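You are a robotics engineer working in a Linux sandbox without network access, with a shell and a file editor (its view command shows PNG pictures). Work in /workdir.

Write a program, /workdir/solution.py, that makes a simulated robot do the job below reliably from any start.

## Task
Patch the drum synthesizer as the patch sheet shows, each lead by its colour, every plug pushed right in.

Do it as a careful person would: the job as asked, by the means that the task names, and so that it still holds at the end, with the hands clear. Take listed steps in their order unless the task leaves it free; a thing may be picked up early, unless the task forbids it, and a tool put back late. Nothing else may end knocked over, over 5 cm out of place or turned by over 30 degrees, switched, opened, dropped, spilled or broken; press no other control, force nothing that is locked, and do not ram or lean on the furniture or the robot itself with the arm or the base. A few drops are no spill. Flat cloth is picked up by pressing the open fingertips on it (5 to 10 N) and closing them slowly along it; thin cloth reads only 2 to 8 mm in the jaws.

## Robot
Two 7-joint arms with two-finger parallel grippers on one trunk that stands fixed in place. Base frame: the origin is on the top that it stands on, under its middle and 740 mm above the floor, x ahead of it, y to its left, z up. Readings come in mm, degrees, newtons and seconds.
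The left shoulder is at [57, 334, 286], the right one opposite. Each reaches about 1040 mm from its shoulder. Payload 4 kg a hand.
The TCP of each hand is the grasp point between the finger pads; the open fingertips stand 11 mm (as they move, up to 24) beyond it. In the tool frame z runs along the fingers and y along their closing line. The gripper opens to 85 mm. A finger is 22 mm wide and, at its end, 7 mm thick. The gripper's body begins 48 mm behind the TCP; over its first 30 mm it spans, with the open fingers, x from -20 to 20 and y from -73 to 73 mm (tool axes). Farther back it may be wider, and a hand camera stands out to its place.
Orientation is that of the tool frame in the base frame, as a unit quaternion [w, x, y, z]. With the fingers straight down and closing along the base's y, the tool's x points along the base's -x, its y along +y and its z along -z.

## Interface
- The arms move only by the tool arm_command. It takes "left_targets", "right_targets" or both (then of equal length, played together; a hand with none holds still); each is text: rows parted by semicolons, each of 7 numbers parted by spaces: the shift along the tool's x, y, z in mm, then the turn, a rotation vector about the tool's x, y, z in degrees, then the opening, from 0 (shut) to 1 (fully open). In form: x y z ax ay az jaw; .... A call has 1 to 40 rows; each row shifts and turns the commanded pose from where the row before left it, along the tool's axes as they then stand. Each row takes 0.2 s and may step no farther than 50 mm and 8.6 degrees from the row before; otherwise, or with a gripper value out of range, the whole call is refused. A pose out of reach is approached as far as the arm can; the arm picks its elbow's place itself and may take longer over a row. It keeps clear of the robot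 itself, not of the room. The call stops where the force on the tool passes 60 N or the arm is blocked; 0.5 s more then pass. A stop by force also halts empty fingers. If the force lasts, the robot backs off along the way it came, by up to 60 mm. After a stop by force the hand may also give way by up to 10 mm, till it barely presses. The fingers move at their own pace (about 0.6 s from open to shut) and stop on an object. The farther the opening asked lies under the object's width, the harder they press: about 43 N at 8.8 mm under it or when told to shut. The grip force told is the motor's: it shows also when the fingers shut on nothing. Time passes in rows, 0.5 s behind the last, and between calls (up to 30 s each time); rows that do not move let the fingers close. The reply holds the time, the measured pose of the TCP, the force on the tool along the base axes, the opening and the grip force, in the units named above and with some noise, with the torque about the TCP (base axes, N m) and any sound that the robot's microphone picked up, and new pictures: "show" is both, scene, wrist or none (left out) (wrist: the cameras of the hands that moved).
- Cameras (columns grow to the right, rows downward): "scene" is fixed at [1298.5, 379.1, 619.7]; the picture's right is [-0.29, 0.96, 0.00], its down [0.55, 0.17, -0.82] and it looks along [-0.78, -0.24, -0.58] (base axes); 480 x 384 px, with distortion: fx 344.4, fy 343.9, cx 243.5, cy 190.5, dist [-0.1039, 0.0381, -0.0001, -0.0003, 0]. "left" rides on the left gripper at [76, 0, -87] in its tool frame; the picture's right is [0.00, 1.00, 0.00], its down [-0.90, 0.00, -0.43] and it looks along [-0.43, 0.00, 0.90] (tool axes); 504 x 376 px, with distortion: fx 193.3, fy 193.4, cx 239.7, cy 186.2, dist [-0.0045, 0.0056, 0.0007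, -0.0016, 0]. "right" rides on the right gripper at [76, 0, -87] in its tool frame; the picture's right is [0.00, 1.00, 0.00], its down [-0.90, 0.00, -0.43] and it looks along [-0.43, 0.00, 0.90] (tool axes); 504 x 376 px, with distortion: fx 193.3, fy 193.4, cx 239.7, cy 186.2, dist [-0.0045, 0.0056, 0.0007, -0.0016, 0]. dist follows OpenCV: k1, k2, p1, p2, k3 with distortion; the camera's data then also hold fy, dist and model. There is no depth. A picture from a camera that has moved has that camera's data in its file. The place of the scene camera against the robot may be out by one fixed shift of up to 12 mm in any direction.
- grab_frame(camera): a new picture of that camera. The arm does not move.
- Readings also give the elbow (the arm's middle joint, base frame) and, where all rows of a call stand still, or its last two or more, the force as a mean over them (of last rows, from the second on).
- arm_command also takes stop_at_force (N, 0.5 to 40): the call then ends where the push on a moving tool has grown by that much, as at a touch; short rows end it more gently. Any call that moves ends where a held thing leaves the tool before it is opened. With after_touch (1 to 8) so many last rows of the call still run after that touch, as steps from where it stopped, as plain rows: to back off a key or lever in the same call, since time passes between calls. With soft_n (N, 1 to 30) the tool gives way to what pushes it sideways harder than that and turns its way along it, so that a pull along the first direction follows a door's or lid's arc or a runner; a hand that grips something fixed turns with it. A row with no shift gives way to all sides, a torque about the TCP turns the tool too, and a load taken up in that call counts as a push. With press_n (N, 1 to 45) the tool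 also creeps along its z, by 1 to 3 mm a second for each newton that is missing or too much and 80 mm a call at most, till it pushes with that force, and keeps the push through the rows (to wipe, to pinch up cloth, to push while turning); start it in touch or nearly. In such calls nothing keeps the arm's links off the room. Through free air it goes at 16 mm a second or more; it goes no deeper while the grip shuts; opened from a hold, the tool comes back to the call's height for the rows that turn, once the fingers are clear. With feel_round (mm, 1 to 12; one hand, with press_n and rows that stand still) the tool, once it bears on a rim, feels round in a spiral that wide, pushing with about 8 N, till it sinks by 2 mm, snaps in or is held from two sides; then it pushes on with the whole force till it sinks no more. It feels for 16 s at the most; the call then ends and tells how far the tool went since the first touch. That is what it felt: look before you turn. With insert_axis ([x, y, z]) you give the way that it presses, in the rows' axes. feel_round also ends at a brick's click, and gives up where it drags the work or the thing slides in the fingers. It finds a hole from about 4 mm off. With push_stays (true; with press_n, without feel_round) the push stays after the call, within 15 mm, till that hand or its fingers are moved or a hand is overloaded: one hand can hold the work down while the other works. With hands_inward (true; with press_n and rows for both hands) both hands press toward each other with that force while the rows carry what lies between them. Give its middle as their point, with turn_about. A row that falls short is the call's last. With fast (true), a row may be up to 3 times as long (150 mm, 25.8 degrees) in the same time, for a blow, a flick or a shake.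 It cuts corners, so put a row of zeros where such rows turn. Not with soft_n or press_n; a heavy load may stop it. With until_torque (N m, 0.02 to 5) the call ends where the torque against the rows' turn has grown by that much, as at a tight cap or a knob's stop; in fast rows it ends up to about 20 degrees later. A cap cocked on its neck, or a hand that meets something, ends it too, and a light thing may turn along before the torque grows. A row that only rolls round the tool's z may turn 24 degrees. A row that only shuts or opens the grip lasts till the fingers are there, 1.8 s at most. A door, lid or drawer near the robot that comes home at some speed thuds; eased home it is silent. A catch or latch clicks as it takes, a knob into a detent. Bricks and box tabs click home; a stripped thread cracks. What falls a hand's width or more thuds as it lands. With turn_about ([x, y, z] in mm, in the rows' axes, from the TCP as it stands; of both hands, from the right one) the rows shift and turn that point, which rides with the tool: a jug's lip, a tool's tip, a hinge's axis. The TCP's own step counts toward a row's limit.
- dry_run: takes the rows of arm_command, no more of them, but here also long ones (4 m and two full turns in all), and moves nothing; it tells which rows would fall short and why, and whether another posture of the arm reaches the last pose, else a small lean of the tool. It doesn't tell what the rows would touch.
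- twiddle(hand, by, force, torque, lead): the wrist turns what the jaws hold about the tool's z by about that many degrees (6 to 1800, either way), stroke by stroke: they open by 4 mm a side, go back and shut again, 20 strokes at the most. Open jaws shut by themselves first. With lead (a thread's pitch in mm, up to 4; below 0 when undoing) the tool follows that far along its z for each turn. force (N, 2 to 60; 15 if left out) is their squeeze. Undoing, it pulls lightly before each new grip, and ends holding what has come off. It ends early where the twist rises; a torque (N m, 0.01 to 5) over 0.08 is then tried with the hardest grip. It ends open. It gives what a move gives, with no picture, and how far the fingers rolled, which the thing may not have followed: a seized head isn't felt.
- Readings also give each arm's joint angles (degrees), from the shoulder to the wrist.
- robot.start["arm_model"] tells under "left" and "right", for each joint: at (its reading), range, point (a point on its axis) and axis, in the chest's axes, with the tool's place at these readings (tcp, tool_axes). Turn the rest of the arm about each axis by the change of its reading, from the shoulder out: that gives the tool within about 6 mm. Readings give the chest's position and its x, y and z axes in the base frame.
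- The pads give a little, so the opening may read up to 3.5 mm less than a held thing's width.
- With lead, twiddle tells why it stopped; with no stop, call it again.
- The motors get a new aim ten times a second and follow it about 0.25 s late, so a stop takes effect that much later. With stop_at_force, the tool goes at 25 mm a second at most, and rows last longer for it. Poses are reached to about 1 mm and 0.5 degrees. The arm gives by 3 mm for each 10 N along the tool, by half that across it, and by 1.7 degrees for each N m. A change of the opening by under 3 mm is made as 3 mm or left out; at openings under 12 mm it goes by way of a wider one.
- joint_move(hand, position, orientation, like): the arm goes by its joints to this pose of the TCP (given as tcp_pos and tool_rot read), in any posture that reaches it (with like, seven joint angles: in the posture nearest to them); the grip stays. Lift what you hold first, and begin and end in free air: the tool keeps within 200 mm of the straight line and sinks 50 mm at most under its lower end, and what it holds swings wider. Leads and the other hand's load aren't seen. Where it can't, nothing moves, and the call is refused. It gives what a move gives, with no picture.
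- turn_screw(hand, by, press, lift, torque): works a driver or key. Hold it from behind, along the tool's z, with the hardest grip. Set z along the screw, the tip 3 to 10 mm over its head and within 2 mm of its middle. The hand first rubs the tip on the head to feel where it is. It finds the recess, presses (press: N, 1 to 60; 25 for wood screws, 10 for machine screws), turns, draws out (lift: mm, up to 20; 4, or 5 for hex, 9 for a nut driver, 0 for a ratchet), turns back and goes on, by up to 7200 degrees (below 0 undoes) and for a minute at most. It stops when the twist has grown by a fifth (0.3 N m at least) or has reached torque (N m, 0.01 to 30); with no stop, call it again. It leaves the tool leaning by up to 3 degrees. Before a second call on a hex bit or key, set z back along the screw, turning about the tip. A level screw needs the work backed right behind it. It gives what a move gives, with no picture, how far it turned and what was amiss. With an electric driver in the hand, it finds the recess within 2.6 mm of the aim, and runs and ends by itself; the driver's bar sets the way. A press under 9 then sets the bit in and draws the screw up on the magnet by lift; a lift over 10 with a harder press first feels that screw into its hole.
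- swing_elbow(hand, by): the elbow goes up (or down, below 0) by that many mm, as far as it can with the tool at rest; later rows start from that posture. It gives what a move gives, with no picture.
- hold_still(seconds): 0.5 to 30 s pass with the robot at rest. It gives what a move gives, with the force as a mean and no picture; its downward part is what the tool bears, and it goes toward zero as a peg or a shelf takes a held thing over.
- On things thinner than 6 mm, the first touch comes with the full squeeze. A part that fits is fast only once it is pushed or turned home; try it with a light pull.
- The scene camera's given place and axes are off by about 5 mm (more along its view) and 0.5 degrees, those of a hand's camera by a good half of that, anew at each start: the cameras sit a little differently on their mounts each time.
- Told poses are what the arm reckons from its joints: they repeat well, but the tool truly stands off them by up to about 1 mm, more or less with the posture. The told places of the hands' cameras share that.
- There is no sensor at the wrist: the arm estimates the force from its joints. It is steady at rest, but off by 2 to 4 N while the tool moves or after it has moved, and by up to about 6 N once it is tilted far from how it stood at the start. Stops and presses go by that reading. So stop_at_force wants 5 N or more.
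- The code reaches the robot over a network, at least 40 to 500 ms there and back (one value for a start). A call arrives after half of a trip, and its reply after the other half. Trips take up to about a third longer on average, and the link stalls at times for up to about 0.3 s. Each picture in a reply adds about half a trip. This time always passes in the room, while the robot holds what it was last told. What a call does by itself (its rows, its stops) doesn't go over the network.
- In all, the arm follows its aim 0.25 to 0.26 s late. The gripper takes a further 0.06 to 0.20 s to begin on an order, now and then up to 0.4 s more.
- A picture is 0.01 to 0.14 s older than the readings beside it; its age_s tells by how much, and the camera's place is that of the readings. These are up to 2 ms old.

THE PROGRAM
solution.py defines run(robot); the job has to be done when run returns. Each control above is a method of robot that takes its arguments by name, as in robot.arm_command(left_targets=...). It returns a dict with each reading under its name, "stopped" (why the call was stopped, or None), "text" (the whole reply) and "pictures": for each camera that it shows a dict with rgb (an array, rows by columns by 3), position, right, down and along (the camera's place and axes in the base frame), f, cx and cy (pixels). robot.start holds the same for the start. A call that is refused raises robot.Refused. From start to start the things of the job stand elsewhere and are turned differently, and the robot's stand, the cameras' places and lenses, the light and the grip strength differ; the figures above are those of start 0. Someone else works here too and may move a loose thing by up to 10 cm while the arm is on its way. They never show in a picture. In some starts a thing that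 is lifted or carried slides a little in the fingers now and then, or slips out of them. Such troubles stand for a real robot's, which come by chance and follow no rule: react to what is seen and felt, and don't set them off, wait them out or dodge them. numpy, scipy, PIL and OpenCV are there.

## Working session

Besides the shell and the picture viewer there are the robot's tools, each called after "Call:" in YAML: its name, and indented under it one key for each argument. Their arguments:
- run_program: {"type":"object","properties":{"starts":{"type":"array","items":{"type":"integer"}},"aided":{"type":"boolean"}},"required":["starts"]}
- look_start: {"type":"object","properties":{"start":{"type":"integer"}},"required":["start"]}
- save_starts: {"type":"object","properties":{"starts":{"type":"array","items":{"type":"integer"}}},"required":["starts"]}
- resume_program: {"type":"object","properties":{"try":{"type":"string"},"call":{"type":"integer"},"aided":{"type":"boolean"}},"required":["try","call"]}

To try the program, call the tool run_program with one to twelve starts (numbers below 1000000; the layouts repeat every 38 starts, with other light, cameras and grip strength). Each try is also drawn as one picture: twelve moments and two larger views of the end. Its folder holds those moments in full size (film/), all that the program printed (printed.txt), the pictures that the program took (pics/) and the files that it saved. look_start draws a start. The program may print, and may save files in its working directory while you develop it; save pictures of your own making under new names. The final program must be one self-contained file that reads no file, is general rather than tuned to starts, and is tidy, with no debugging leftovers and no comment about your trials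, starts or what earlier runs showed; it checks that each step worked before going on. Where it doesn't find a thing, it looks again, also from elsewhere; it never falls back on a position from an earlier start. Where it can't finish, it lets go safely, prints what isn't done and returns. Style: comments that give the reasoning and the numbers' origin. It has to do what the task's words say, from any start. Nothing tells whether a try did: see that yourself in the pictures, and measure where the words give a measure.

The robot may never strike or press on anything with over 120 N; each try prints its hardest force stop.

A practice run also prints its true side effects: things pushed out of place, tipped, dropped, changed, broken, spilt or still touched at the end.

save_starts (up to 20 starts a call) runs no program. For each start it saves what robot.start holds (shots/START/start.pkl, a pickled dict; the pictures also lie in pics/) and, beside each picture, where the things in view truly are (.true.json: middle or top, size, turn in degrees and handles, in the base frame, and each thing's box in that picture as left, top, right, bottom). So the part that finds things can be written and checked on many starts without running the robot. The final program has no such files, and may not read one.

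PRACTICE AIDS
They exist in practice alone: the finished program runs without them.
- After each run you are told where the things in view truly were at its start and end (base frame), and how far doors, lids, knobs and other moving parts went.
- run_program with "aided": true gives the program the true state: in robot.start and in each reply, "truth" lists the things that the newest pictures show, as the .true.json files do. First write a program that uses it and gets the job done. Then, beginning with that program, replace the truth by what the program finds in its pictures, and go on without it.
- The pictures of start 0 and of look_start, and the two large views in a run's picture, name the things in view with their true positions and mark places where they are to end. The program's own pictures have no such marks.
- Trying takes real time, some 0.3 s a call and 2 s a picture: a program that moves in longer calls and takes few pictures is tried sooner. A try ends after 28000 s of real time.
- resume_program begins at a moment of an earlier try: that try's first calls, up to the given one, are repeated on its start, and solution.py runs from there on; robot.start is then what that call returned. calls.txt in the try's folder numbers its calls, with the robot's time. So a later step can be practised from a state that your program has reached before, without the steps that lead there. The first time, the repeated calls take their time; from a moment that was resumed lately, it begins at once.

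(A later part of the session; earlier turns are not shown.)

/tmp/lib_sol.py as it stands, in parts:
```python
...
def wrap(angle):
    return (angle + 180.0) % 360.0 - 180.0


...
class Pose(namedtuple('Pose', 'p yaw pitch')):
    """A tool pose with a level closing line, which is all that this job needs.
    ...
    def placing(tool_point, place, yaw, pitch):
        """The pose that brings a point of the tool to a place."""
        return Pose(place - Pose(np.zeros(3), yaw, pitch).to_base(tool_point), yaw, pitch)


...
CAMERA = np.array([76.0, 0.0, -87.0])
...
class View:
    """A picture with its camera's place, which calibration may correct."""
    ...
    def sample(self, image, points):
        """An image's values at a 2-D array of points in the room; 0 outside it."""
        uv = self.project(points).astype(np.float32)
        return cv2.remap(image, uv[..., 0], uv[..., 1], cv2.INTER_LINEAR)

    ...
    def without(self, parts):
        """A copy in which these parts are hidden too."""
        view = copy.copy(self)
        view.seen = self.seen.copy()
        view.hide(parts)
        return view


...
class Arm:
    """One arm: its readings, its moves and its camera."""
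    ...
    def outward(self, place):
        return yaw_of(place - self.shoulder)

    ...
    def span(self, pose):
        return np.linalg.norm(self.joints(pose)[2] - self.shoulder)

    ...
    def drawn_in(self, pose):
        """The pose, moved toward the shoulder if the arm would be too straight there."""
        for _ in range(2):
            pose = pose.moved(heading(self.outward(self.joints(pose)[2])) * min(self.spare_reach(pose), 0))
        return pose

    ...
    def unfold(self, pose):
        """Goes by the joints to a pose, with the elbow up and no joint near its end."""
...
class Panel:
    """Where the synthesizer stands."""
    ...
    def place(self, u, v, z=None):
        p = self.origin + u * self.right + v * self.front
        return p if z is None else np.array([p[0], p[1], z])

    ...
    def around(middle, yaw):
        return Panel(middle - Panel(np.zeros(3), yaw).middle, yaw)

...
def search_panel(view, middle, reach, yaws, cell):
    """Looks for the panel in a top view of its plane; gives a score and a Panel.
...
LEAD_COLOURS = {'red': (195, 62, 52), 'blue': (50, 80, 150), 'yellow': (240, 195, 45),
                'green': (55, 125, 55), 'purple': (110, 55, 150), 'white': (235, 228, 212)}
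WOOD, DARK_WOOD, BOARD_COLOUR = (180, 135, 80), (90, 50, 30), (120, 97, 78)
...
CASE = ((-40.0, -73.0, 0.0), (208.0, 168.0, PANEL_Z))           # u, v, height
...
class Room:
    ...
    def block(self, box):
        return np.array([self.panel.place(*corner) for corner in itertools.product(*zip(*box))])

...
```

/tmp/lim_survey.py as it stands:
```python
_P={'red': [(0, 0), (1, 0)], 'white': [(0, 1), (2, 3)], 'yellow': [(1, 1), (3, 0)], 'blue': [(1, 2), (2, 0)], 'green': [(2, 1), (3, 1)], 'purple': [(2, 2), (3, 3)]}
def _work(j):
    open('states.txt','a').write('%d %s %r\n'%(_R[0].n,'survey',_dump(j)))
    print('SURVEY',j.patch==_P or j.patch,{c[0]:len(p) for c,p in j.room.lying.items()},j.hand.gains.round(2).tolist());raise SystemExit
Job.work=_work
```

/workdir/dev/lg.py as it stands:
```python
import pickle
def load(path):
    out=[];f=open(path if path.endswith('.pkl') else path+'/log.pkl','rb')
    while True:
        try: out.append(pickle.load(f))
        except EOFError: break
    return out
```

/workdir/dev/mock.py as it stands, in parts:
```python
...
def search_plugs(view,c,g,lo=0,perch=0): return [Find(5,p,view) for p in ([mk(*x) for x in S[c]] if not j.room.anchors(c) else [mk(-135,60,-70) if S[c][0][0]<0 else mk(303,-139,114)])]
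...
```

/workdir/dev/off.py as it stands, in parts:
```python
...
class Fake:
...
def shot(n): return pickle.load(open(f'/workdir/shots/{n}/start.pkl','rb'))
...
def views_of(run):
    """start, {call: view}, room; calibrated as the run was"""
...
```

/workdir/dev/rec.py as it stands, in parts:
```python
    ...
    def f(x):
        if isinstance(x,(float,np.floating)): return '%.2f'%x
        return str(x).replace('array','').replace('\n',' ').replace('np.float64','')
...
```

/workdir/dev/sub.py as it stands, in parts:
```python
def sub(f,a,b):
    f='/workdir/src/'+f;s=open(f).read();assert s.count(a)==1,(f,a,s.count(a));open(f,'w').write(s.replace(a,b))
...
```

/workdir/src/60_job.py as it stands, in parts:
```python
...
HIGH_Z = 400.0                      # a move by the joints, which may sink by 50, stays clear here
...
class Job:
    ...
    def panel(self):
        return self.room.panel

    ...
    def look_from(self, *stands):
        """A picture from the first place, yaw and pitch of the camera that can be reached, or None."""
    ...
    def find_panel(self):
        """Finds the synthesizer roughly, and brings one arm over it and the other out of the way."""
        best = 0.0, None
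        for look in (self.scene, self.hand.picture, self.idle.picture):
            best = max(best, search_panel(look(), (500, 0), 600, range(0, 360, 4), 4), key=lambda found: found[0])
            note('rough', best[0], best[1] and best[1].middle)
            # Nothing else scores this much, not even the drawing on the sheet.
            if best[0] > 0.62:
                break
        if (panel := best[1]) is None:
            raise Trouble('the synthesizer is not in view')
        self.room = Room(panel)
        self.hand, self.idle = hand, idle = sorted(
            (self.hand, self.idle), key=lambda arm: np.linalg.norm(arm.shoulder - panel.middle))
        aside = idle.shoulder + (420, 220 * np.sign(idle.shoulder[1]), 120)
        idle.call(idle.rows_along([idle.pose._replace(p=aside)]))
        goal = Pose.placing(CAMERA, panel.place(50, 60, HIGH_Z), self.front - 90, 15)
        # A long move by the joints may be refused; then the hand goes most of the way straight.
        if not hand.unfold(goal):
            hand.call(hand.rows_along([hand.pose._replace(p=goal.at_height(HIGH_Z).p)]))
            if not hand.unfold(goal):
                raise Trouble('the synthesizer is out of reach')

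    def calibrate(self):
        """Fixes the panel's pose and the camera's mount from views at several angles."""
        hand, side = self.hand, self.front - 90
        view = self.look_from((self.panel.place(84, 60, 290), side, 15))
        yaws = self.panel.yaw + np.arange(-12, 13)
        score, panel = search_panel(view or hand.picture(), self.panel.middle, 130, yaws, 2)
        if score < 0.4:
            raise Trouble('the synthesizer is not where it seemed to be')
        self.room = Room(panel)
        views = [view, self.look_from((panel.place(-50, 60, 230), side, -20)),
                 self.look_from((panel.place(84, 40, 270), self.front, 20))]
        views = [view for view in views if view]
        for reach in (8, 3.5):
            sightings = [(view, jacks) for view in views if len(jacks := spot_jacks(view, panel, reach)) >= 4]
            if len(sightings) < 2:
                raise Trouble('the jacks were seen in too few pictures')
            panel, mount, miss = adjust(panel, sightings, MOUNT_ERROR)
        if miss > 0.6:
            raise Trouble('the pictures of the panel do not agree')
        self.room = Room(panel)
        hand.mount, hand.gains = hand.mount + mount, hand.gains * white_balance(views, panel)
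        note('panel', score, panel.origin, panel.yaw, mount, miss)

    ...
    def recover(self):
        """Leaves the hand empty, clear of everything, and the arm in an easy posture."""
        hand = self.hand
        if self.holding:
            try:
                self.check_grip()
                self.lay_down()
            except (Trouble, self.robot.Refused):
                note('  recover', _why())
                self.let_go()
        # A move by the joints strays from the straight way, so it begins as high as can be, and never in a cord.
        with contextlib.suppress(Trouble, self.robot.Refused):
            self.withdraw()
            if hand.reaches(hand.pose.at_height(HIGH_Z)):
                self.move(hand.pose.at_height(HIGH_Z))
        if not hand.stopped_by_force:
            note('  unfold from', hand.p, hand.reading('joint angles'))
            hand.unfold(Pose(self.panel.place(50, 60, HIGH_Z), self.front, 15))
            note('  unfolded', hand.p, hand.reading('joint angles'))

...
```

```bash
cd /workdir/dev; cat > t_reach.py <<'E'
from off import *
import os,pickle
out={}
ns=sorted(int(n) for n in os.listdir('/workdir/shots'))
ns=[n for n in ns if n%2==int(sys.argv[1])]
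for n in ns:
    s=shot(n)
    v=View('scene',s['pictures']['scene'])
    sc,p=search_panel(v,(500,0),600,range(0,360,8),5)
    arms=[Arm(Fake(s),k,dict(s)) for k in ('left','right')]
    h=min(arms,key=lambda a:np.linalg.norm(a.shoulder-p.middle))
    out[n]=(sc,p.origin,p.yaw,h.name,h.shoulder)
pickle.dump(out,open(f'/tmp/pan{sys.argv[1]}.pkl','wb'))
E
(OMP_NUM_THREADS=1 python t_reach.py 0 & OMP_NUM_THREADS=1 python t_reach.py 1; wait); cat > t_reach2.py <<'E'
from off import *
D={}
for k in (0,1): D.update(pickle.load(open(f'/tmp/pan{k}.pkl','rb')))
L=load('/workdir/runs/041_start1035')
D[1035]=(0.6,Panel.around(np.array([644,153.5,61.]),44).origin,44,'left',None)
rows=[]
for n,(sc,o,yaw,name,sh) in D.items():
    s=shot(n) if n!=1035 else L[0][2]
    h=Arm(Fake(s),name,dict(s));p=Panel(o,yaw);front=p.yaw-90;side=front-90
    P=lambda *a:h.span(Pose.placing(CAMERA,*a))
    rows.append((n%38,n,round(sc,2),name,round(np.linalg.norm((p.middle-h.shoulder)[:2])),round(wrap(front-h.outward(p.middle))),[round(x) for x in (P(p.place(50,60,400),side,15),P(p.place(84,60,290),side,15),P(p.place(-50,60,230),side,-20),P(p.place(84,40,270),front,20),P(p.place(-220,0,380),front,-25),P(p.place(-170,0,340),front,-25),h.span(Pose(p.place(50,60,400),front,15)))]))
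for r in sorted(rows,key=lambda r:-r[-1][0])[:40]: print(r)
print(np.array([r[-1] for r in rows]).max(0),np.array([r[-1] for r in rows]).min(0))
print(sorted(r[4] for r in rows)[::10],sorted(r[5] for r in rows)[::10])
E
python t_reach2.py
```

```text
(9, 2023, np.float32(0.64), 'left', 611, -33, [745, 728, 587, 516, 590, 573, 676])
(9, 1035, 0.6, 'left', 615, -29, [745, 726, 600, 513, 611, 592, 679])
(9, 9, np.float32(0.74), 'left', 605, -33, [740, 722, 582, 510, 588, 570, 672])
(9, 2099, np.float32(0.73), 'left', 598, -34, [735, 717, 574, 505, 578, 561, 666])
(6, 2096, np.float32(0.78), 'left', 586, -35, [725, 708, 559, 497, 563, 546, 657])
(28, 2042, np.float32(0.72), 'left', 584, -32, [721, 702, 564, 490, 574, 555, 655])
(17, 17, np.float32(0.72), 'left', 585, -32, [721, 702, 566, 490, 578, 559, 656])
(6, 2058, np.float32(0.76), 'left', 582, -33, [720, 701, 560, 490, 569, 550, 654])
(29, 2081, np.float32(0.72), 'left', 589, -27, [720, 699, 580, 486, 600, 579, 659])
(34, 2010, np.float32(0.76), 'left', 582, -32, [719, 699, 561, 488, 572, 553, 653])
(6, 2020, np.float32(0.7), 'left', 581, -33, [719, 701, 559, 489, 568, 550, 653])
(34, 2048, np.float32(0.79), 'left', 581, -33, [719, 700, 558, 489, 567, 549, 653])
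(5, 5, np.float32(0.73), 'left', 586, -29, [719, 699, 572, 487, 589, 568, 657])
(6, 6, np.float32(0.76), 'left', 581, -32, [718, 699, 562, 487, 573, 554, 653])
(33, 2047, np.float32(0.75), 'left', 591, -25, [718, 696, 588, 484, 614, 590, 661])
(26, 2078, np.float32(0.72), 'left', 590, -24, [717, 695, 588, 483, 614, 590, 660])
(18, 18, np.float32(0.78), 'left', 588, -25, [716, 694, 583, 482, 607, 584, 658])
(28, 2080, np.float32(0.71), 'left', 576, -33, [714, 695, 556, 483, 567, 548, 649])
(27, 27, np.float32(0.74), 'left', 583, -27, [714, 693, 575, 481, 596, 574, 655])
(14, 2066, np.float32(0.71), 'left', 585, -25, [713, 691, 582, 479, 608, 585, 656])
(31, 31, np.float32(0.71), 'left', 586, -25, [713, 691, 583, 479, 609, 586, 656])
(14, 14, np.float32(0.66), 'left', 585, -24, [712, 689, 584, 478, 611, 588, 656])
(31, 2083, np.float32(0.76), 'left', 582, -26, [712, 689, 576, 478, 601, 578, 653])
(28, 28, np.float32(0.71), 'left', 582, -25, [711, 688, 578, 476, 604, 580, 653])
(26, 2040, np.float32(0.73), 'left', 584, -24, [711, 687, 584, 476, 613, 589, 655])
(31, 2045, np.float32(0.82), 'left', 580, -27, [711, 689, 573, 477, 596, 573, 652])
(20, 20, np.float32(0.75), 'left', 576, -29, [710, 688, 565, 476, 585, 563, 649])
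(27, 2003, np.float32(0.71), 'left', 578, -27, [710, 688, 571, 476, 594, 572, 651])
(9, 2061, np.float32(0.72), 'left', 571, -33, [710, 691, 549, 479, 560, 541, 645])
(26, 26, np.float32(0.74), 'left', 581, -24, [709, 686, 580, 474, 608, 584, 653])
(25, 2039, np.float32(0.76), 'left', 582, -24, [709, 685, 581, 474, 611, 586, 653])
(27, 2079, np.float32(0.72), 'left', 578, -27, [709, 688, 569, 476, 591, 569, 650])
(28, 2004, np.float32(0.69), 'left', 571, -31, [708, 687, 555, 476, 571, 550, 645])
(29, 2005, np.float32(0.71), 'left', 578, -26, [708, 686, 573, 474, 599, 575, 650])
(24, 24, np.float32(0.75), 'left', 581, -23, [707, 684, 581, 473, 612, 587, 653])
(18, 2070, np.float32(0.76), 'left', 576, -26, [707, 684, 571, 473, 596, 572, 649])
(5, 2019, np.float32(0.78), 'left', 574, -28, [707, 685, 565, 473, 586, 564, 647])
(13, 2065, np.float32(0.75), 'left', 579, -24, [707, 684, 578, 473, 607, 583, 651])
(13, 13, np.float32(0.77), 'left', 580, -23, [706, 682, 583, 472, 615, 590, 652])
(34, 34, np.float32(0.77), 'left', 567, -31, [705, 684, 551, 473, 567, 546, 642])
[745 728 600 516 624 597 679] [548 502 497 321 543 523 550]
[430, 542, 551, 555, 558, 561, 564, 565, 568, 571, 576, 580, 582, 588] [-35, -33, -31, -29, -26, -26, -25, -24, -24, -23, -23, -22, -21, -20]
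```

```bash
cd /workdir; cat runs/041_start2012/notes.txt; cat runs/041_start2012/printed.txt; ls runs/041_start2012/pics | head -30; cat src/40_leads.py
```

```text
#3 2s rough 0.56 [607.2 171.5  61. ]
#4 2s rough 0.56 [607.2 171.5  61. ]
#5 2s rough 0.56 [607.2 171.5  61. ]
#26 35s panel 0.60 [512.9 150.   61. ] 45.01 [ 0.8  0.7 -2.5 -0.2 -0.2  0.1] 0.11
#53 70s stock {'red': [[292.0, -196.0], [257.0, -114.0]], 'white': [[352.0, -102.0], [377.0, -147.0]], 'yellow': [[-274.0, 144.0]], 'blue': [[-125.0, 144.0], [-87.0, 100.0]], 'green': [], 'purple': [[-348.0, 145.0]]}
SURVEY True {'r': 2, 'w': 2, 'y': 1, 'b': 2, 'g': 0, 'p': 1} [1.0, 0.8700000047683716, 0.7200000286102295]
0 troubles; SURVEY True {'r': 2, 'w': 2, 'y': 1, 'b': 2, 'g': 0, 'p': 1} [1.0, 0.8700000047683716, 0.7200000286102295] ; real 118 cpu 17
000_left.json
000_left.png
000_right.json
000_right.png
000_scene.json
000_scene.png
003_scene.json
003_scene.png
004_left.json
004_left.png
005_right.json
005_right.png
015_left.json
015_left.png
023_left.json
023_left.png
031_left.json
031_left.png
040_left.json
040_left.png
052_left.json
052_left.png
063_left.json
063_left.png


# ---------------------------------------------------------------------------
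# The leads. A plug is a chrome pin, a coloured barrel and a black strain
# relief; sizes and colours were measured in calibrated, balanced pictures.
# ---------------------------------------------------------------------------

PIN, BARREL, RELIEF = 30.0, 28.0, 10.0
PIN_RADIUS, RADIUS, RELIEF_RADIUS = 3.1, 7.0, 4.4
PERCH = 30.0    # cords hang about so high over the panel, and a plug that slips may come to rest on them
LEAD_COLOURS = {'red': (195, 62, 52), 'blue': (50, 80, 150), 'yellow': (240, 195, 45),
                'green': (55, 125, 55), 'purple': (110, 55, 150), 'white': (235, 228, 212)}
WOOD, DARK_WOOD, BOARD_COLOUR = (180, 135, 80), (90, 50, 30), (120, 97, 78)


class Plug(namedtuple('Plug', 'middle axis')):
    """The middle of the barrel and the direction of the pin."""

    @property
    def tip(self):
        return self.middle + self.axis * (BARREL / 2 + PIN)

    @property
    def tail(self):
        return self.middle - self.axis * (BARREL / 2 + RELIEF)

    def in_tool(self, p, R):
        return Plug((self.middle - p) @ R, self.axis @ R)

    def in_base(self, p, R):
        return Plug(p + R @ self.middle, R @ self.axis)

    @property
    def lowest(self):
        """The height of the lowest point: of the tip, or of a rim of the barrel."""
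        rise = self.axis[..., 2]
        rim = -BARREL / 2 * np.abs(rise) - RADIUS * np.sqrt(1 - rise ** 2)
        return self.middle[..., 2] + np.minimum(rim, (BARREL / 2 + PIN - PIN_RADIUS) * rise - PIN_RADIUS)

    def distance(self, points):
        end = self.axis * (BARREL / 2 - RADIUS / 2)
        return np.minimum(segment_distance(points, self.middle - end, self.middle + end) - RADIUS,
                          segment_distance(points, self.tail, self.tip) - PIN_RADIUS)


class Find(namedtuple('Find', 'score plug view')):
    """What may be a loose plug. One in clear view scores 4 to 6, anything else under 3.8."""

    @property
    def sure(self):
        return self.score > 3.8


def ramp(value, none, full):
    return np.clip((value - none) / (full - none), 0, 1)


def colourness(rgb, colour):
    """From 0 to 1, how much nearer each pixel is to a lead's colour than to any other."""
    rivals = [value for name, value in LEAD_COLOURS.items() if name != colour] + [WOOD, DARK_WOOD]
    if colour != 'white':
        rivals += [BOARD_COLOUR, *MODULE_COLOURS]
    hues = hue(rgb)
    own, *others = [np.linalg.norm(hues - hue(value), axis=-1) for value in [LEAD_COLOURS[colour]] + rivals]
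    share = ramp(np.min(others, 0) - own, -0.3, 0.3)
    return share * ramp(rgb.mean(-1), 90, 160) if colour == 'white' else share


def darkness(rgb):
    return ramp(rgb.max(-1), 120, 60)


def read_patch(view, sheet):
    """The two jacks of each colour, from the dots on the sheet's drawing."""
    span = np.arange(-7.0, 7.5)
    disc = np.hypot(*np.meshgrid(span, span)) <= 7
    rgb = view.rgb * white_balance([view], sheet)
    patch = {}
    for jack in JACKS:
        grid = sheet.grid(span + jack[0] * JACK_PITCH[0], span + jack[1] * JACK_PITCH[1])
        if view.sample(view.seen, grid).min() < 0.5:
            raise Trouble('a part of the sheet is hidden')
        # Another lead's line may cross a dot, but covers less than half of it.
        dot = view.sample(rgb, grid)
        share, colour = max((colourness(dot, colour)[disc].mean(), colour) for colour in LEAD_COLOURS)
        if share > (0.7 if colour == 'white' else 0.4):
            patch.setdefault(colour, []).append(jack)
    if not patch or any(len(jacks) != 2 for jacks in patch.values()):
        raise Trouble('the dots on the sheet do not pair up')
    return patch


def plug_layers(view, colour):
    """A picture prepared for Outlines: its log colours; and how much a pixel or one beside
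    it has the colour, how dark it is, whether it is seen, and how much it has the colour itself."""
    own = colourness(view.rgb, colour)
    return (np.dstack([np.log(view.rgb + 25), view.seen]),
            np.dstack([cv2.dilate(own, np.ones((3, 3))), darkness(view.rgb), view.seen, own]))


class Outlines:
    """Many poses of a plug, and how well one picture bears each of them out."""

    def __init__(self, view, layers, plugs):
        self.view, self.layers, self.plugs = view, layers, plugs
        sight = plugs.middle - view.position
        self.pixel = np.linalg.norm(sight, axis=1)[:, None, None] / view.lens['f']
        self.sight = unit(sight)[:, None]
        self.side = unit(np.cross(plugs.axis[:, None], self.sight))
        self.ahead = np.cross(self.sight, self.side)        # along the axis as the picture shows it
        self.near = np.cross(plugs.axis[:, None], self.side)

    def at(self, along, across=0.0):
        along, across = (a.ravel()[:, None] for a in np.broadcast_arrays(along, across))
        return self.plugs.middle[:, None] + along * self.plugs.axis[:, None] + across * self.side

    def arc(self, toward, degrees, count):
        angles = np.radians(np.linspace(-degrees, degrees, count))[:, None]
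        return np.sin(angles) * self.side + np.cos(angles) * toward

    def contrast(self, points, outward):
        """How much the picture changes across an outline, and whether it is seen there."""
        inner, outer = (self.view.sample(self.layers[0], points + outward * self.pixel * k) for k in (-0.9, 0.9))
        step = inner[..., :3] - outer[..., :3]
        # A change of colour tells more than one of brightness, which shadows make too.
        return np.linalg.norm(step - 0.6 * step.mean(-1, keepdims=True), axis=-1), inner[..., 3] * outer[..., 3]

    def relief(self):
        return self.view.sample(self.layers[1], self.at(-BARREL / 2 - np.linspace(4, RELIEF - 2, 3), [[-1], [1]]))

    def lying(self):
        """The features of a loose plug: its outline, its barrel's colour and its dark relief.
        Each counts above 0 where it is there, below 0 where it is not, and 0 where it is hidden."""
        def edge(points, outward, coloured):
            step, seen = self.contrast(points, outward)
            weight = 0.25 + 0.75 * self.view.sample(self.layers[1], points)[..., 0] if coloured else 1.0
            return np.mean((weight * step / (step + 0.18) - 0.25) * seen, 1)

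        half, features = BARREL / 2, []
        facing = np.sum(self.plugs.axis[:, None] * self.sight, 2, keepdims=True)
        for sign, neck in ((-1, RELIEF_RADIUS), (1, PIN_RADIUS)):
            # On an end that faces the camera, the colour goes on to the pin or relief.
            rim = self.arc(self.near, 45, 5) * np.where(sign * facing < 0, neck, RADIUS)
            features += [
                edge(self.at(np.linspace(2 - half, half - 2, 9), sign * RADIUS), sign * self.side, True),
                edge(self.at(sign * half) + rim, sign * self.ahead, True),
                edge(self.at(half + np.linspace(3, PIN - 4, 9), sign * PIN_RADIUS), sign * self.side, False)]
        fill = self.view.sample(self.layers[1], self.at(np.linspace(3 - half, half - 3, 6), [[-3.5], [3.5]]))
        relief = self.relief()
        return np.array(features + [np.mean((fill[..., 0] - 0.6) * fill[..., 2], 1),
                                    np.mean((relief[..., 1] - 0.6) * relief[..., 2], 1)])

    def held(self):
        """The score of a plug in the fingers. Their shade spoils its colour, so only edges count;
        the barrel's rims and the pin's round end tell how far it has slid and turned."""
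        def edge(points, outward):
            step, _ = self.contrast(points, outward)
            return np.mean(step / (step + 0.15), 1)

        half, tip = BARREL / 2, self.arc(self.ahead, 70, 9)
        score = self.relief()[..., 1].mean(1) + edge(self.at(half + PIN - PIN_RADIUS) + tip * PIN_RADIUS, tip)
        for along, degrees, radius in ((half, 60, RADIUS), (-half, 45, RADIUS), (-half, 40, RELIEF_RADIUS)):
            score += edge(self.at(along) + self.arc(self.near, degrees, 7) * radius, self.ahead)
        for sign in (-1, 1):
            score += 0.5 * edge(self.at(np.linspace(2 - half, half - 2, 9), sign * RADIUS), self.side)
            score += edge(self.at(half + np.linspace(8, PIN - 4, 9), sign * PIN_RADIUS), self.side)
        return score

    def standing(self):
        """The score of a plug in a jack, by the outlines that tell its height: its foot and its shoulder."""
        def edge(points, outward):
            step, seen = self.contrast(points, outward)
            own = self.view.sample(self.layers[1], points - 1.2 * outward * self.pixel)[..., 3]
            return np.mean(own * step / (step + 0.25) * seen, 1)

        foot, shoulder, relief = self.at(BARREL / 2), self.at(-BARREL / 2), self.relief()
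        return (edge(foot + self.arc(self.near, 60, 7) * RADIUS, self.ahead)
                + edge(shoulder + self.arc(self.near, 40, 5) * RELIEF_RADIUS, -self.ahead)
                + 0.5 * edge(shoulder + self.arc(-self.near, 75, 6)[:, [0, 1, 4, 5]] * RADIUS, -self.ahead)
                + 0.5 * np.mean(relief[..., 1] * relief[..., 2], 1))


def best_near(guess, frame, spread, score, count):
    """The plug near a guess that scores best, as a batch of one.

    frame holds three directions: along the guess, and two across it. spread
    tells how far the guess may be off along them (mm), and how far it may point
    off toward the last two (degrees). Ever narrower clouds of poses are tried,
    each drawn round the best of the one before. score is given their offsets
    too, in units of the spread.
    """
    def plugs(x):
        return Plug(guess.middle + x[:, :3] @ frame, unit(guess.axis + np.radians(x[:, 3:]) @ frame[1:]))

    random = np.random.default_rng(0)
    mean, cover = np.zeros(5), np.diag(np.square(spread))
    for share in (1, 2.5, 4, 5, 5, 7, 7, 7, 7):
        x = random.multivariate_normal(mean, cover, int(count / share))
        best = x[np.argsort(score(plugs(x), x / spread))[-30:]]
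        mean, cover = best.mean(0), 1.3 * np.cov(best.T) + 0.1 * cover
    return plugs(mean[None])


def fit_plug(views, colour, guess, frame, spread, ground=None):
    """The loose plug near a guess that the views bear out best, and the evidence in each.
    Where the height of the ground is given, a plug that rests on it is preferred."""
    layers = [plug_layers(view, colour) for view in views]

    def evidence(plugs):
        return np.array([Outlines(view, layer, plugs).lying() for view, layer in zip(views, layers)])

    def score(plugs, offsets):
        over = 0 if ground is None else plugs.lowest - ground
        return (evidence(plugs).sum((0, 1)) - 0.02 * np.sum(offsets ** 2, 1)
                - np.maximum(-0.15 * over, 0.04 * np.minimum(over, 8)))

    best = best_near(guess, frame, spread, score, 1500)
    return Plug(best.middle[0], best.axis[0]), evidence(best)[..., 0]


def fit_held(views, colour, guess):
    """The plug in the fingers, from views in the tool frame.

    Flat pads let it slide and turn between them, but hardly across them. It mostly
    sits as it was taken, yet a pull on its cord can turn it far. A far turn is believed
    where it fits clearly better, above all where its pin looks more alike in all views:
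    the true one does, while the background changes.
    """
    layers = [plug_layers(view, colour) for view in views]
    change = ramp(np.ptp([layer[0] for layer in layers], axis=0)[..., :3].max(-1), 0.1, 0.3)
    closing = np.array([0.0, 1.0, 0.0])

    def score(plugs, offsets):
        return (np.mean([Outlines(view, layer, plugs).held() for view, layer in zip(views, layers)], 0)
                - 0.06 * np.sum(np.log1p(offsets ** 2 * (2, 2, 4, 2, 20)), 1))

    def fit(angle, play, doubt):
        axis = turn(closing * angle) @ guess.axis
        best = best_near(Plug(guess.middle, axis), np.array([axis, closing, np.cross(axis, closing)]),
                         (4, 1.1, 2.7, 2, play), score, 5000)
        pin = Outlines(views[0], layers[0], best).at(BARREL / 2 + np.linspace(0, PIN - 4, 9))
        merit = score(best, np.zeros((1, 5)))[0] - 1.5 * views[0].sample(change, pin).mean() - doubt
        return merit, Plug(best.middle[0], best.axis[0])

    return max(fit(0, 11, 0), fit(28, 6, 0.5), fit(-28, 6, 0.5), key=lambda fitted: fitted[0])[1]


def convincing(evidence, least):
    """A plug in clear view scores 2 to 3; a cord, a print or a shadow mostly under 1.2."""
    return evidence.sum() > least and evidence[-2] > 0.1


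def level_frame(plug):
    """Along a plug, level across it, and up across it."""
    side = unit(np.cross(UP, plug.axis))
    return np.array([plug.axis, side, np.cross(plug.axis, side)])


def locate_plug(views, colour, guess, ground):
    """A loose plug, and the evidence in each view, from a guess that fits the first one.

    A single view hardly shows how near a plug is, or how far its cord lifts its tail.
    Over the panel it may rest on cords, so with two views several heights are tried.
    """
    sight = unit(guess.middle - views[0].position)
    side = unit(np.cross(sight, guess.axis))
    frame = np.array([np.cross(side, sight), side, sight])
    floor, starts = ground(guess.middle), [guess.middle]
    if len(views) > 1 and floor == PANEL_Z:
        heights = floor + RADIUS + np.linspace(0, 2 * PERCH, 5)
        starts = guess.middle + np.outer(heights - guess.middle[2], sight / sight[2])
    plug, evidence = max((fit_plug(views, colour, Plug(start, guess.axis), frame, (2, 2, 10, 5, 15), floor)
                          for start in starts), key=lambda fit: fit[1].sum())
    if len(views) > 1:
        plug, evidence = fit_plug(views, colour, plug, frame, (1.5, 1, 3, 3, 6), floor)
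    return plug._replace(middle=plug.middle + UP * max(floor - plug.lowest, 0)), evidence


def search_plugs(view, colour, ground, lowest=0.0, perch=0.0):
    """The plugs of a colour in one picture, as Finds, that lie about perch above ground of at least a height.

    A filter shaped like a plug is run over a top view, which is laid on the
    heights that ground gives. Its peaks are then put to the test of locate_plug.
    """
    cell = 2.0
    span = np.arange(-150, 151) * cell
    grid = plane_grid(view.position * (1, 1, 0), heading(0), heading(90), span, span)
    wanted = ground(grid) >= lowest
    grid[..., 2] = ground(grid) + perch + RADIUS
    seen = view.sample(view.seen, grid)
    own = view.sample(colourness(view.rgb, colour), grid) * seen
    dark = view.sample(darkness(view.rgb), grid) * seen
    offsets = plane_grid(np.zeros(3), heading(0), heading(90), *[np.arange(-22, 23) * cell] * 2)

    def area(yaw, first, last, inner, outer):
        along, across = offsets @ heading(yaw), np.abs(offsets @ heading(yaw + 90))
        mask = (along >= first) & (along <= last) & (across >= inner) & (across <= outer)
        return mask.astype(np.float32) / mask.sum()

    yaws, half, scores = np.arange(0, 360, 10), BARREL / 2, []
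    for yaw in yaws:
        barrel = area(yaw, 2 - half, half - 2, 0, RADIUS - 1.5)
        flanks = area(yaw, -half, half, RADIUS + 2, RADIUS + 7)
        relief = area(yaw, -half - RELIEF + 1, -half - 2, 0, 2.5)
        pin = area(yaw, half + 2, half + 20, 0, 2.5)
        cord = area(yaw, -half - RELIEF - 16, -half - RELIEF - 2, 0, 2)
        scores.append(cv2.filter2D(own, -1, barrel - 0.7 * flanks - 0.3 * relief + 0.3 * cord)
                      + cv2.filter2D(dark, -1, 0.5 * relief - 0.25 * pin - 0.25 * flanks))
    score, direction = np.max(scores, 0), yaws[np.argmax(scores, 0)]
    peaks = np.argwhere((score == cv2.dilate(score, np.ones((7, 7)))) & (score > 0.8) & wanted)
    # The pale edges of the sheet pass for white easily, the panel's modules more so, and most beside a dark relief.
    handicap = 0 if colour != 'white' else 2.3 if perch else 1.5 if lowest else 0.9
    finds = []
    for at in sorted(map(tuple, peaks), key=lambda at: -score[at])[:5]:
        plug, evidence = locate_plug([view], colour, Plug(grid[at], heading(direction[at])), ground)
        if convincing(evidence[0], 1.1) and all(np.linalg.norm(plug.middle - find.plug.middle) > 10 for find in finds):
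            finds.append(Find(2 * score[at] + evidence.sum() - handicap, plug, view))
    return sorted(finds, key=lambda find: -find.score)
```

```bash
cd /workdir; python - <<'E'
from PIL import Image
ims=[Image.open(f'runs/041_start2012/pics/{n}_left.png').convert('RGB') for n in ('015','040','052','063')]
W,H=ims[0].size
o=Image.new('RGB',(W*4,H*4))
for i,m in enumerate(ims): o.paste(m.resize((W*2,H*2),Image.LANCZOS),((i%2)*W*2,(i//2)*H*2))
o.save('v/a.png')
E
```

```text
(no output)
```

View /workdir/v/a.png

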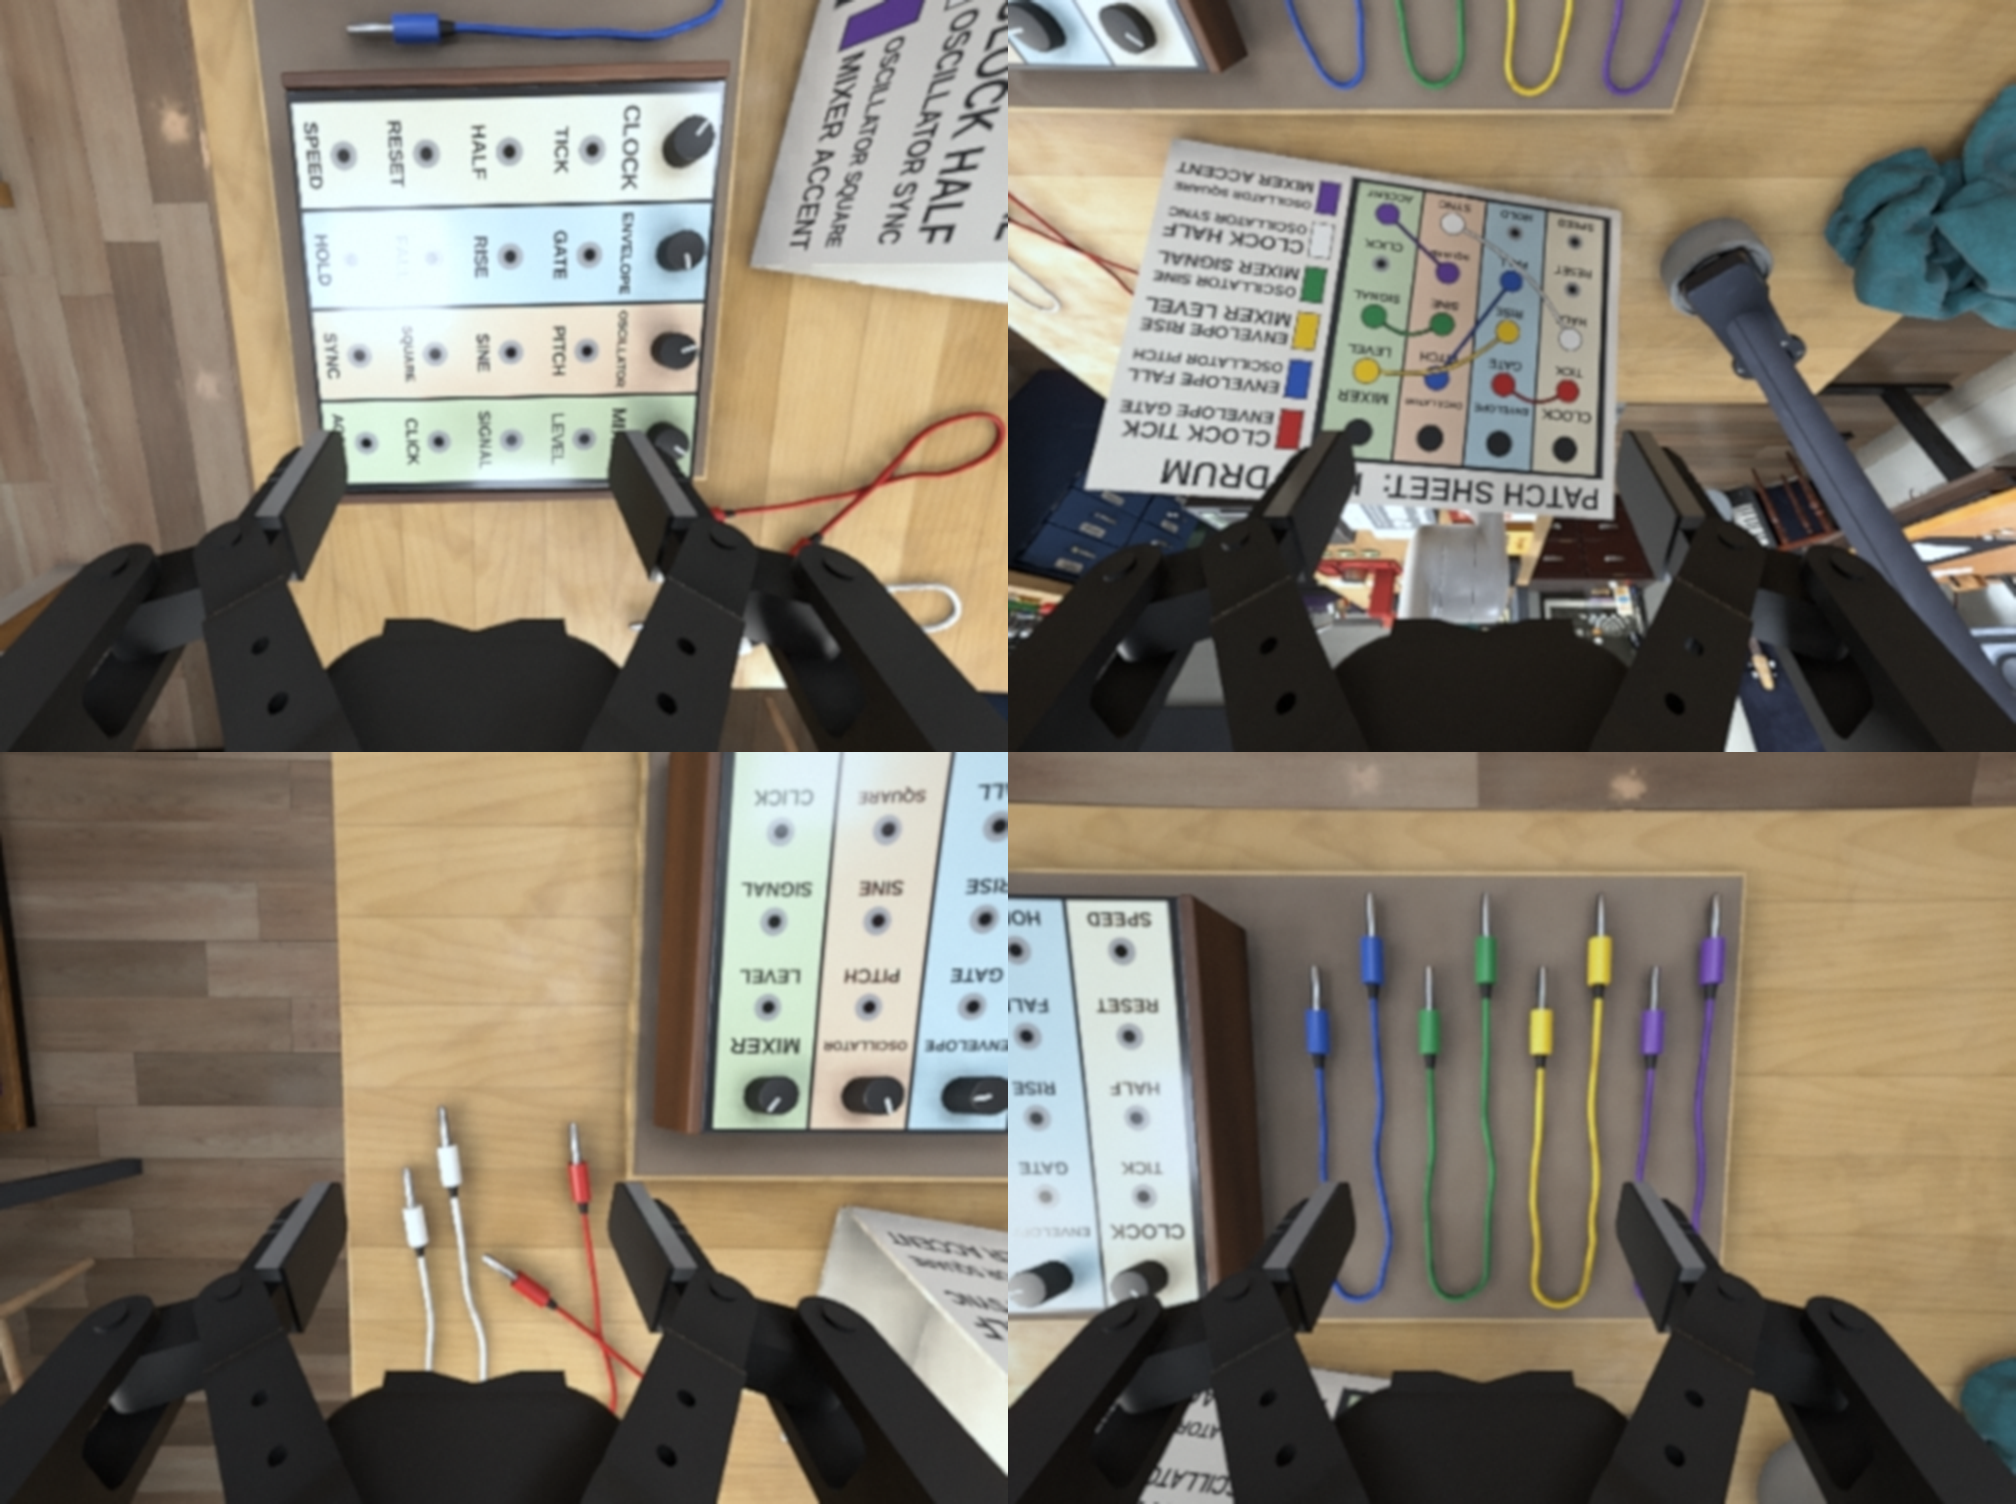

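```bash
cd /workdir/dev; cat > /tmp/q.py <<'E'
from off import *
st,V,room=views_of('041_start2012')
print(list(V))
v=V[max(V)]
g0=np.array([1.0,0.87,0.72],np.float32)
raw=v.rgb/g0
for g in (g0,(1,1,1),(1,0.93,0.85),(0.9,0.9,0.9)):
    v.rgb=raw*np.array(g,np.float32)
    w=v.without([room.block(CASE)])
    print(g,{c:[round(float(f.score),1) for f in search_plugs(w,c,room.ground)] for c in ('blue','green','yellow','purple')})
# raw colours
for u,vv,name in ((-125,144,'blue'),(-199,144,'green'),(-274,144,'yellow'),(-348,144,'purple'),(-200,180,'board')):
    P=room.panel.place(u,vv,18)
    print(name,v.sample(raw,P[None,None])[0,0],LEAD_COLOURS.get(name,BOARD_COLOUR))
E
PYTHONPATH=. python /tmp/q.py; grep -h SURVEY ../runs/041*/printed.txt | grep -v troubles
```

```text
Traceback (most recent call last):
  File "/tmp/q.py", line 1, in <module>
    from off import *
  File "/workdir/dev/off.py", line 7, in <module>
    exec(compile(src,'/tmp/lib_sol.py','exec'))
    ~~~~^^^^^^^^^^^^^^^^^^^^^^^^^^^^^^^^^^^^^^^
  File "/tmp/lib_sol.py", line 19, in <module>
    import cv2
ModuleNotFoundError: No module named 'cv2'
```

```bash
cd /workdir/dev; cp /tmp/q.py t_q.py; python t_q.py; grep -h SURVEY ../runs/041*/printed.txt | grep -v troubles
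```

```text
[3, 4, 5, 13, 19, 26, 34, 44, 53]
[1.  0.9 0.7] {'blue': [4.4, 4.4], 'green': [3.7, 3.5], 'yellow': [4.1], 'purple': [4.2, 3.4]}
(1, 1, 1) {'blue': [5.9, 5.9], 'green': [4.2, 4.0], 'yellow': [], 'purple': [5.3, 4.7]}
(1, 0.93, 0.85) {'blue': [5.6, 5.6], 'green': [4.2, 3.9], 'yellow': [], 'purple': [5.0, 4.3]}
(0.9, 0.9, 0.9) {'blue': [5.8, 5.8], 'green': [4.0, 3.8], 'yellow': [], 'purple': [5.2, 4.7]}
blue [ 73.1 104.  185.5] (50, 80, 150)
green [ 93.1 163.9 120.9] (55, 125, 55)
yellow [222.2 216.5 103.6] (240, 195, 45)
purple [121.3  89.3 180.6] (110, 55, 150)
board [158.4 156.8 159.4] (120, 97, 78)
```

```bash
cd /workdir; for d in runs/041*; do echo $d $(head -1 $d/printed.txt); done; cat dev/sub.py; cat dev/t_plug.py | head -60
```

```text
runs/041_start1035 0 troubles; Nothing is patched: the synthesizer is out of reach. ; real 80 cpu 10
runs/041_start2000 0 troubles; SURVEY True {'r': 2, 'w': 2, 'y': 2, 'b': 2, 'g': 2, 'p': 2} [1.600000023841858, 1.5399999618530273, 1.4299999475479126] ; real 109 cpu 12
runs/041_start2006 0 troubles; SURVEY True {'r': 2, 'w': 1, 'y': 2, 'b': 2, 'g': 2, 'p': 2} [1.0199999809265137, 1.0299999713897705, 1.0199999809265137] ; real 128 cpu 17
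runs/041_start2012 0 troubles; SURVEY True {'r': 2, 'w': 2, 'y': 1, 'b': 2, 'g': 0, 'p': 1} [1.0, 0.8700000047683716, 0.7200000286102295] ; real 118 cpu 17
runs/041_start2014 0 troubles; SURVEY True {'r': 2, 'w': 2, 'y': 2, 'b': 2, 'g': 2, 'p': 2} [0.9300000071525574, 0.8600000143051147, 0.800000011920929] ; real 130 cpu 14
runs/041_start2020 0 troubles; SURVEY True {'r': 2, 'w': 2, 'y': 2, 'b': 2, 'g': 2, 'p': 2} [0.949999988079071, 0.9399999976158142, 0.9200000166893005] ; real 109 cpu 14
runs/041_start2021 0 troubles; SURVEY True {'r': 2, 'w': 1, 'y': 2, 'b': 2, 'g': 2, 'p': 2} [1.0, 0.9599999785423279, 0.9300000071525574] ; real 92 cpu 12
runs/041_start2026 0 troubles; SURVEY True {'r': 2, 'w': 2, 'y': 2, 'b': 2, 'g': 2, 'p': 2} [0.9800000190734863, 0.9599999785423279, 0.9300000071525574] ; real 128 cpu 14
runs/041_start2049 0 troubles; SURVEY True {'r': 2, 'w': 2, 'y': 2, 'b': 2, 'g': 2, 'p': 2} [1.2000000476837158, 1.1399999856948853, 1.0299999713897705] ; real 111 cpu 14
runs/041_start2060 0 troubles; SURVEY True {'r': 1, 'w': 1, 'y': 2, 'b': 2, 'g': 2, 'p': 2} [1.0099999904632568, 1.0299999713897705, 0.9900000095367432] ; real 102 cpu 13
runs/041_start2069 0 troubles; SURVEY True {'r': 2, 'w': 2, 'y': 2, 'b': 2, 'g': 2, 'p': 2} [0.9399999976158142, 0.9599999785423279, 0.9399999976158142] ; real 107 cpu 14
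runs/041_start2074 0 troubles; SURVEY True {'r': 2, 'w': 2, 'y': 2, 'b': 2, 'g': 2, 'p': 2} [0.9300000071525574, 0.8799999952316284, 0.8399999737739563] ; real 86 cpu 13
def sub(f,a,b):
    f='/workdir/src/'+f;s=open(f).read();assert s.count(a)==1,(f,a,s.count(a));open(f,'w').write(s.replace(a,b))
def swap(f,first,nxt,b):
    """replaces from the text first up to the text nxt"""
    f='/workdir/src/'+f;s=open(f).read();assert s.count(first)==1,(first,s.count(first));i=s.index(first);j=s.index(nxt,i+1);open(f,'w').write(s[:i]+b+s[j:])
import sys,time;sys.path.insert(0,'dev')
import off
from off import *
for run in ('008_start19','008_start10'):
    st,W,o,yaw=pickle.load(open(f'/tmp/{run}.pkl','rb'));panel=Panel(o,yaw)
    def ground(g):
        q=panel.local(g);u,v=q[...,0],q[...,1]
        return np.select([(abs(u-84)<126)&(abs(v-49)<121),(u>-375)&(u<235)&(v>-105)&(v<195)],[61,11],0)
    T={}
    for w in W:
        for t in w[5]:
            if 'plug' in t['name']: T[tuple(t['centre'])]=Plug(np.array(t['centre'])-10*heading(t['yaw']-90),heading(t['yaw']-90))
    for i,cols in ((3,('blue','green','yellow','white')),(6,('red','white'))):
        name,lens,rgb,seen,mount,truth=W[i];v=View(name,lens);v.rgb=rgb;v.seen=seen;v.correct(mount)
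        for c in cols:
            P,S=search_plugs(v,c,ground)
            for p,s in list(zip(P,S))[:4 if c=='white' else 3]:
                f,e=fit_plug([v],c,p,level_frame(p),(2,2,1,5,2))
                t=min(T.values(),key=lambda t:np.linalg.norm(t.middle-f.middle))
                d=level_frame(t)@(f.middle-t.middle)
                print(run[4:],i,c,f'{s:.2f} {e.sum():.2f}',(e[0]*100).round().astype(int),(f'{d} {wrap(yaw_of(f.axis)-yaw_of(t.axis)):.1f}' if np.linalg.norm(d)<15 else f'false{panel.local(f.middle)[:2].round()}'))
```

```bash
cd /workdir/dev; python - <<'E'
from sub import *
sub('60_job.py',"""        goal = Pose.placing(CAMERA, panel.place(50, 60, HIGH_Z), self.front - 90, 15)
""","""        goal = hand.drawn_in(Pose.placing(CAMERA, panel.place(50, 60, HIGH_Z), self.front - 90, 15))
""")
sub('60_job.py',"""        view = self.look_from((self.panel.place(84, 60, 290), side, 15))
""","""        view = self.look_from((self.panel.place(84, 60, 290), side, 15), (self.panel.place(40, 60, 280), side, 8))
""")
sub('60_job.py',"""            hand.unfold(Pose(self.panel.place(50, 60, HIGH_Z), self.front, 15))
""","""            hand.unfold(hand.drawn_in(Pose(self.panel.place(50, 60, HIGH_Z), self.front, 15)))
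""")
E
sed -i 's/P(p.place(84,60,290),side,15),/P(p.place(84,60,290),side,15),P(p.place(40,60,280),side,8),h.span(h.drawn_in(Pose.placing(CAMERA,p.place(50,60,400),side,15))),/' t_reach2.py; python t_reach2.py | head -4; python mock.py | tail -1; cd ..; diff src/60_job.py src_035/60_job.py; diff src/30_panel.py src_035/30_panel.py; ./b.sh dev/rec.py /tmp/lim_survey.py
```

```text
(9, 2023, np.float32(0.64), 'left', 611, -33, [745, 728, 687, 710, 587, 516, 590, 573, 676])
(9, 1035, 0.6, 'left', 615, -29, [745, 726, 689, 710, 600, 513, 611, 592, 679])
(9, 9, np.float32(0.74), 'left', 605, -33, [740, 722, 682, 710, 582, 510, 588, 570, 672])
(9, 2099, np.float32(0.73), 'left', 598, -34, [735, 717, 676, 710, 574, 505, 578, 561, 666])
12 1074.0444295018915 []
142c142
<     def find_panel(self):
---
>     def find_panel(self, view):
144,151c144,145
<         best = 0.0, None
<         for look in (self.scene, self.hand.picture, self.idle.picture):
<             best = max(best, search_panel(look(), (500, 0), 600, range(0, 360, 4), 4), key=lambda found: found[0])
<             note('rough', best[0], best[1] and best[1].middle)
<             # Nothing else scores this much, not even the drawing on the sheet.
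<             if best[0] > 0.62:
<                 break
<         if (panel := best[1]) is None:
---
>         _, panel = search_panel(view, (500, 0), 600, range(0, 360, 4), 4)
>         if panel is None:
154,163c148,153
<         self.hand, self.idle = hand, idle = sorted(
<             (self.hand, self.idle), key=lambda arm: np.linalg.norm(arm.shoulder - panel.middle))
<         aside = idle.shoulder + (420, 220 * np.sign(idle.shoulder[1]), 120)
<         idle.call(idle.rows_along([idle.pose._replace(p=aside)]))
<         goal = hand.drawn_in(Pose.placing(CAMERA, panel.place(50, 60, HIGH_Z), self.front - 90, 15))
<         # A long move by the joints may be refused; then the hand goes most of the way straight.
<         if not hand.unfold(goal):
<             hand.call(hand.rows_along([hand.pose._replace(p=goal.at_height(HIGH_Z).p)]))
<             if not hand.unfold(goal):
<                 raise Trouble('the synthesizer is out of reach')
---
>         self.hand, self.idle = sorted((self.hand, self.idle),
>                                       key=lambda arm: np.linalg.norm(arm.shoulder - panel.middle))
>         aside = self.idle.shoulder + (420, 220 * np.sign(self.idle.shoulder[1]), 120)
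>         self.idle.call(self.idle.rows_along([self.idle.pose._replace(p=aside)]))
>         if not self.hand.unfold(Pose.placing(CAMERA, panel.place(50, 60, 400), self.front - 90, 15)):
>             raise Trouble('the synthesizer is out of reach')
168c158
<         view = self.look_from((self.panel.place(84, 60, 290), side, 15), (self.panel.place(40, 60, 280), side, 8))
---
>         view = self.look_from((self.panel.place(84, 60, 290), side, 15))
200a191
>         view = View('scene', self.robot.start['pictures']['scene'])
206c197
<                 self.find_panel()
---
>                 self.find_panel(self.scene() if attempt else view)
805c796
<             hand.unfold(hand.drawn_in(Pose(self.panel.place(50, 60, HIGH_Z), self.front, 15)))
---
>             hand.unfold(Pose(self.panel.place(50, 60, HIGH_Z), self.front, 15))
112,115c112
<     """Looks for the panel in a top view of its plane; gives a score and a Panel.
< 
<     Glare washes out the modules' colours, so half of the score goes by brightness alone.
<     """
---
>     """Looks for the panel in a top view of its plane; gives a score and a Panel."""
129,131c126
<         template = tints(cv2.GaussianBlur(template, (0, 0), 0.8))
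<         by_brightness = likeness(2 * image[..., :1], 2 * template[..., :1], mask)
<         score, place = peak((likeness(image, template, mask) + by_brightness) / 2)
---
>         score, place = peak(likeness(image, tints(cv2.GaussianBlur(template, (0, 0), 0.8)), mask))
```

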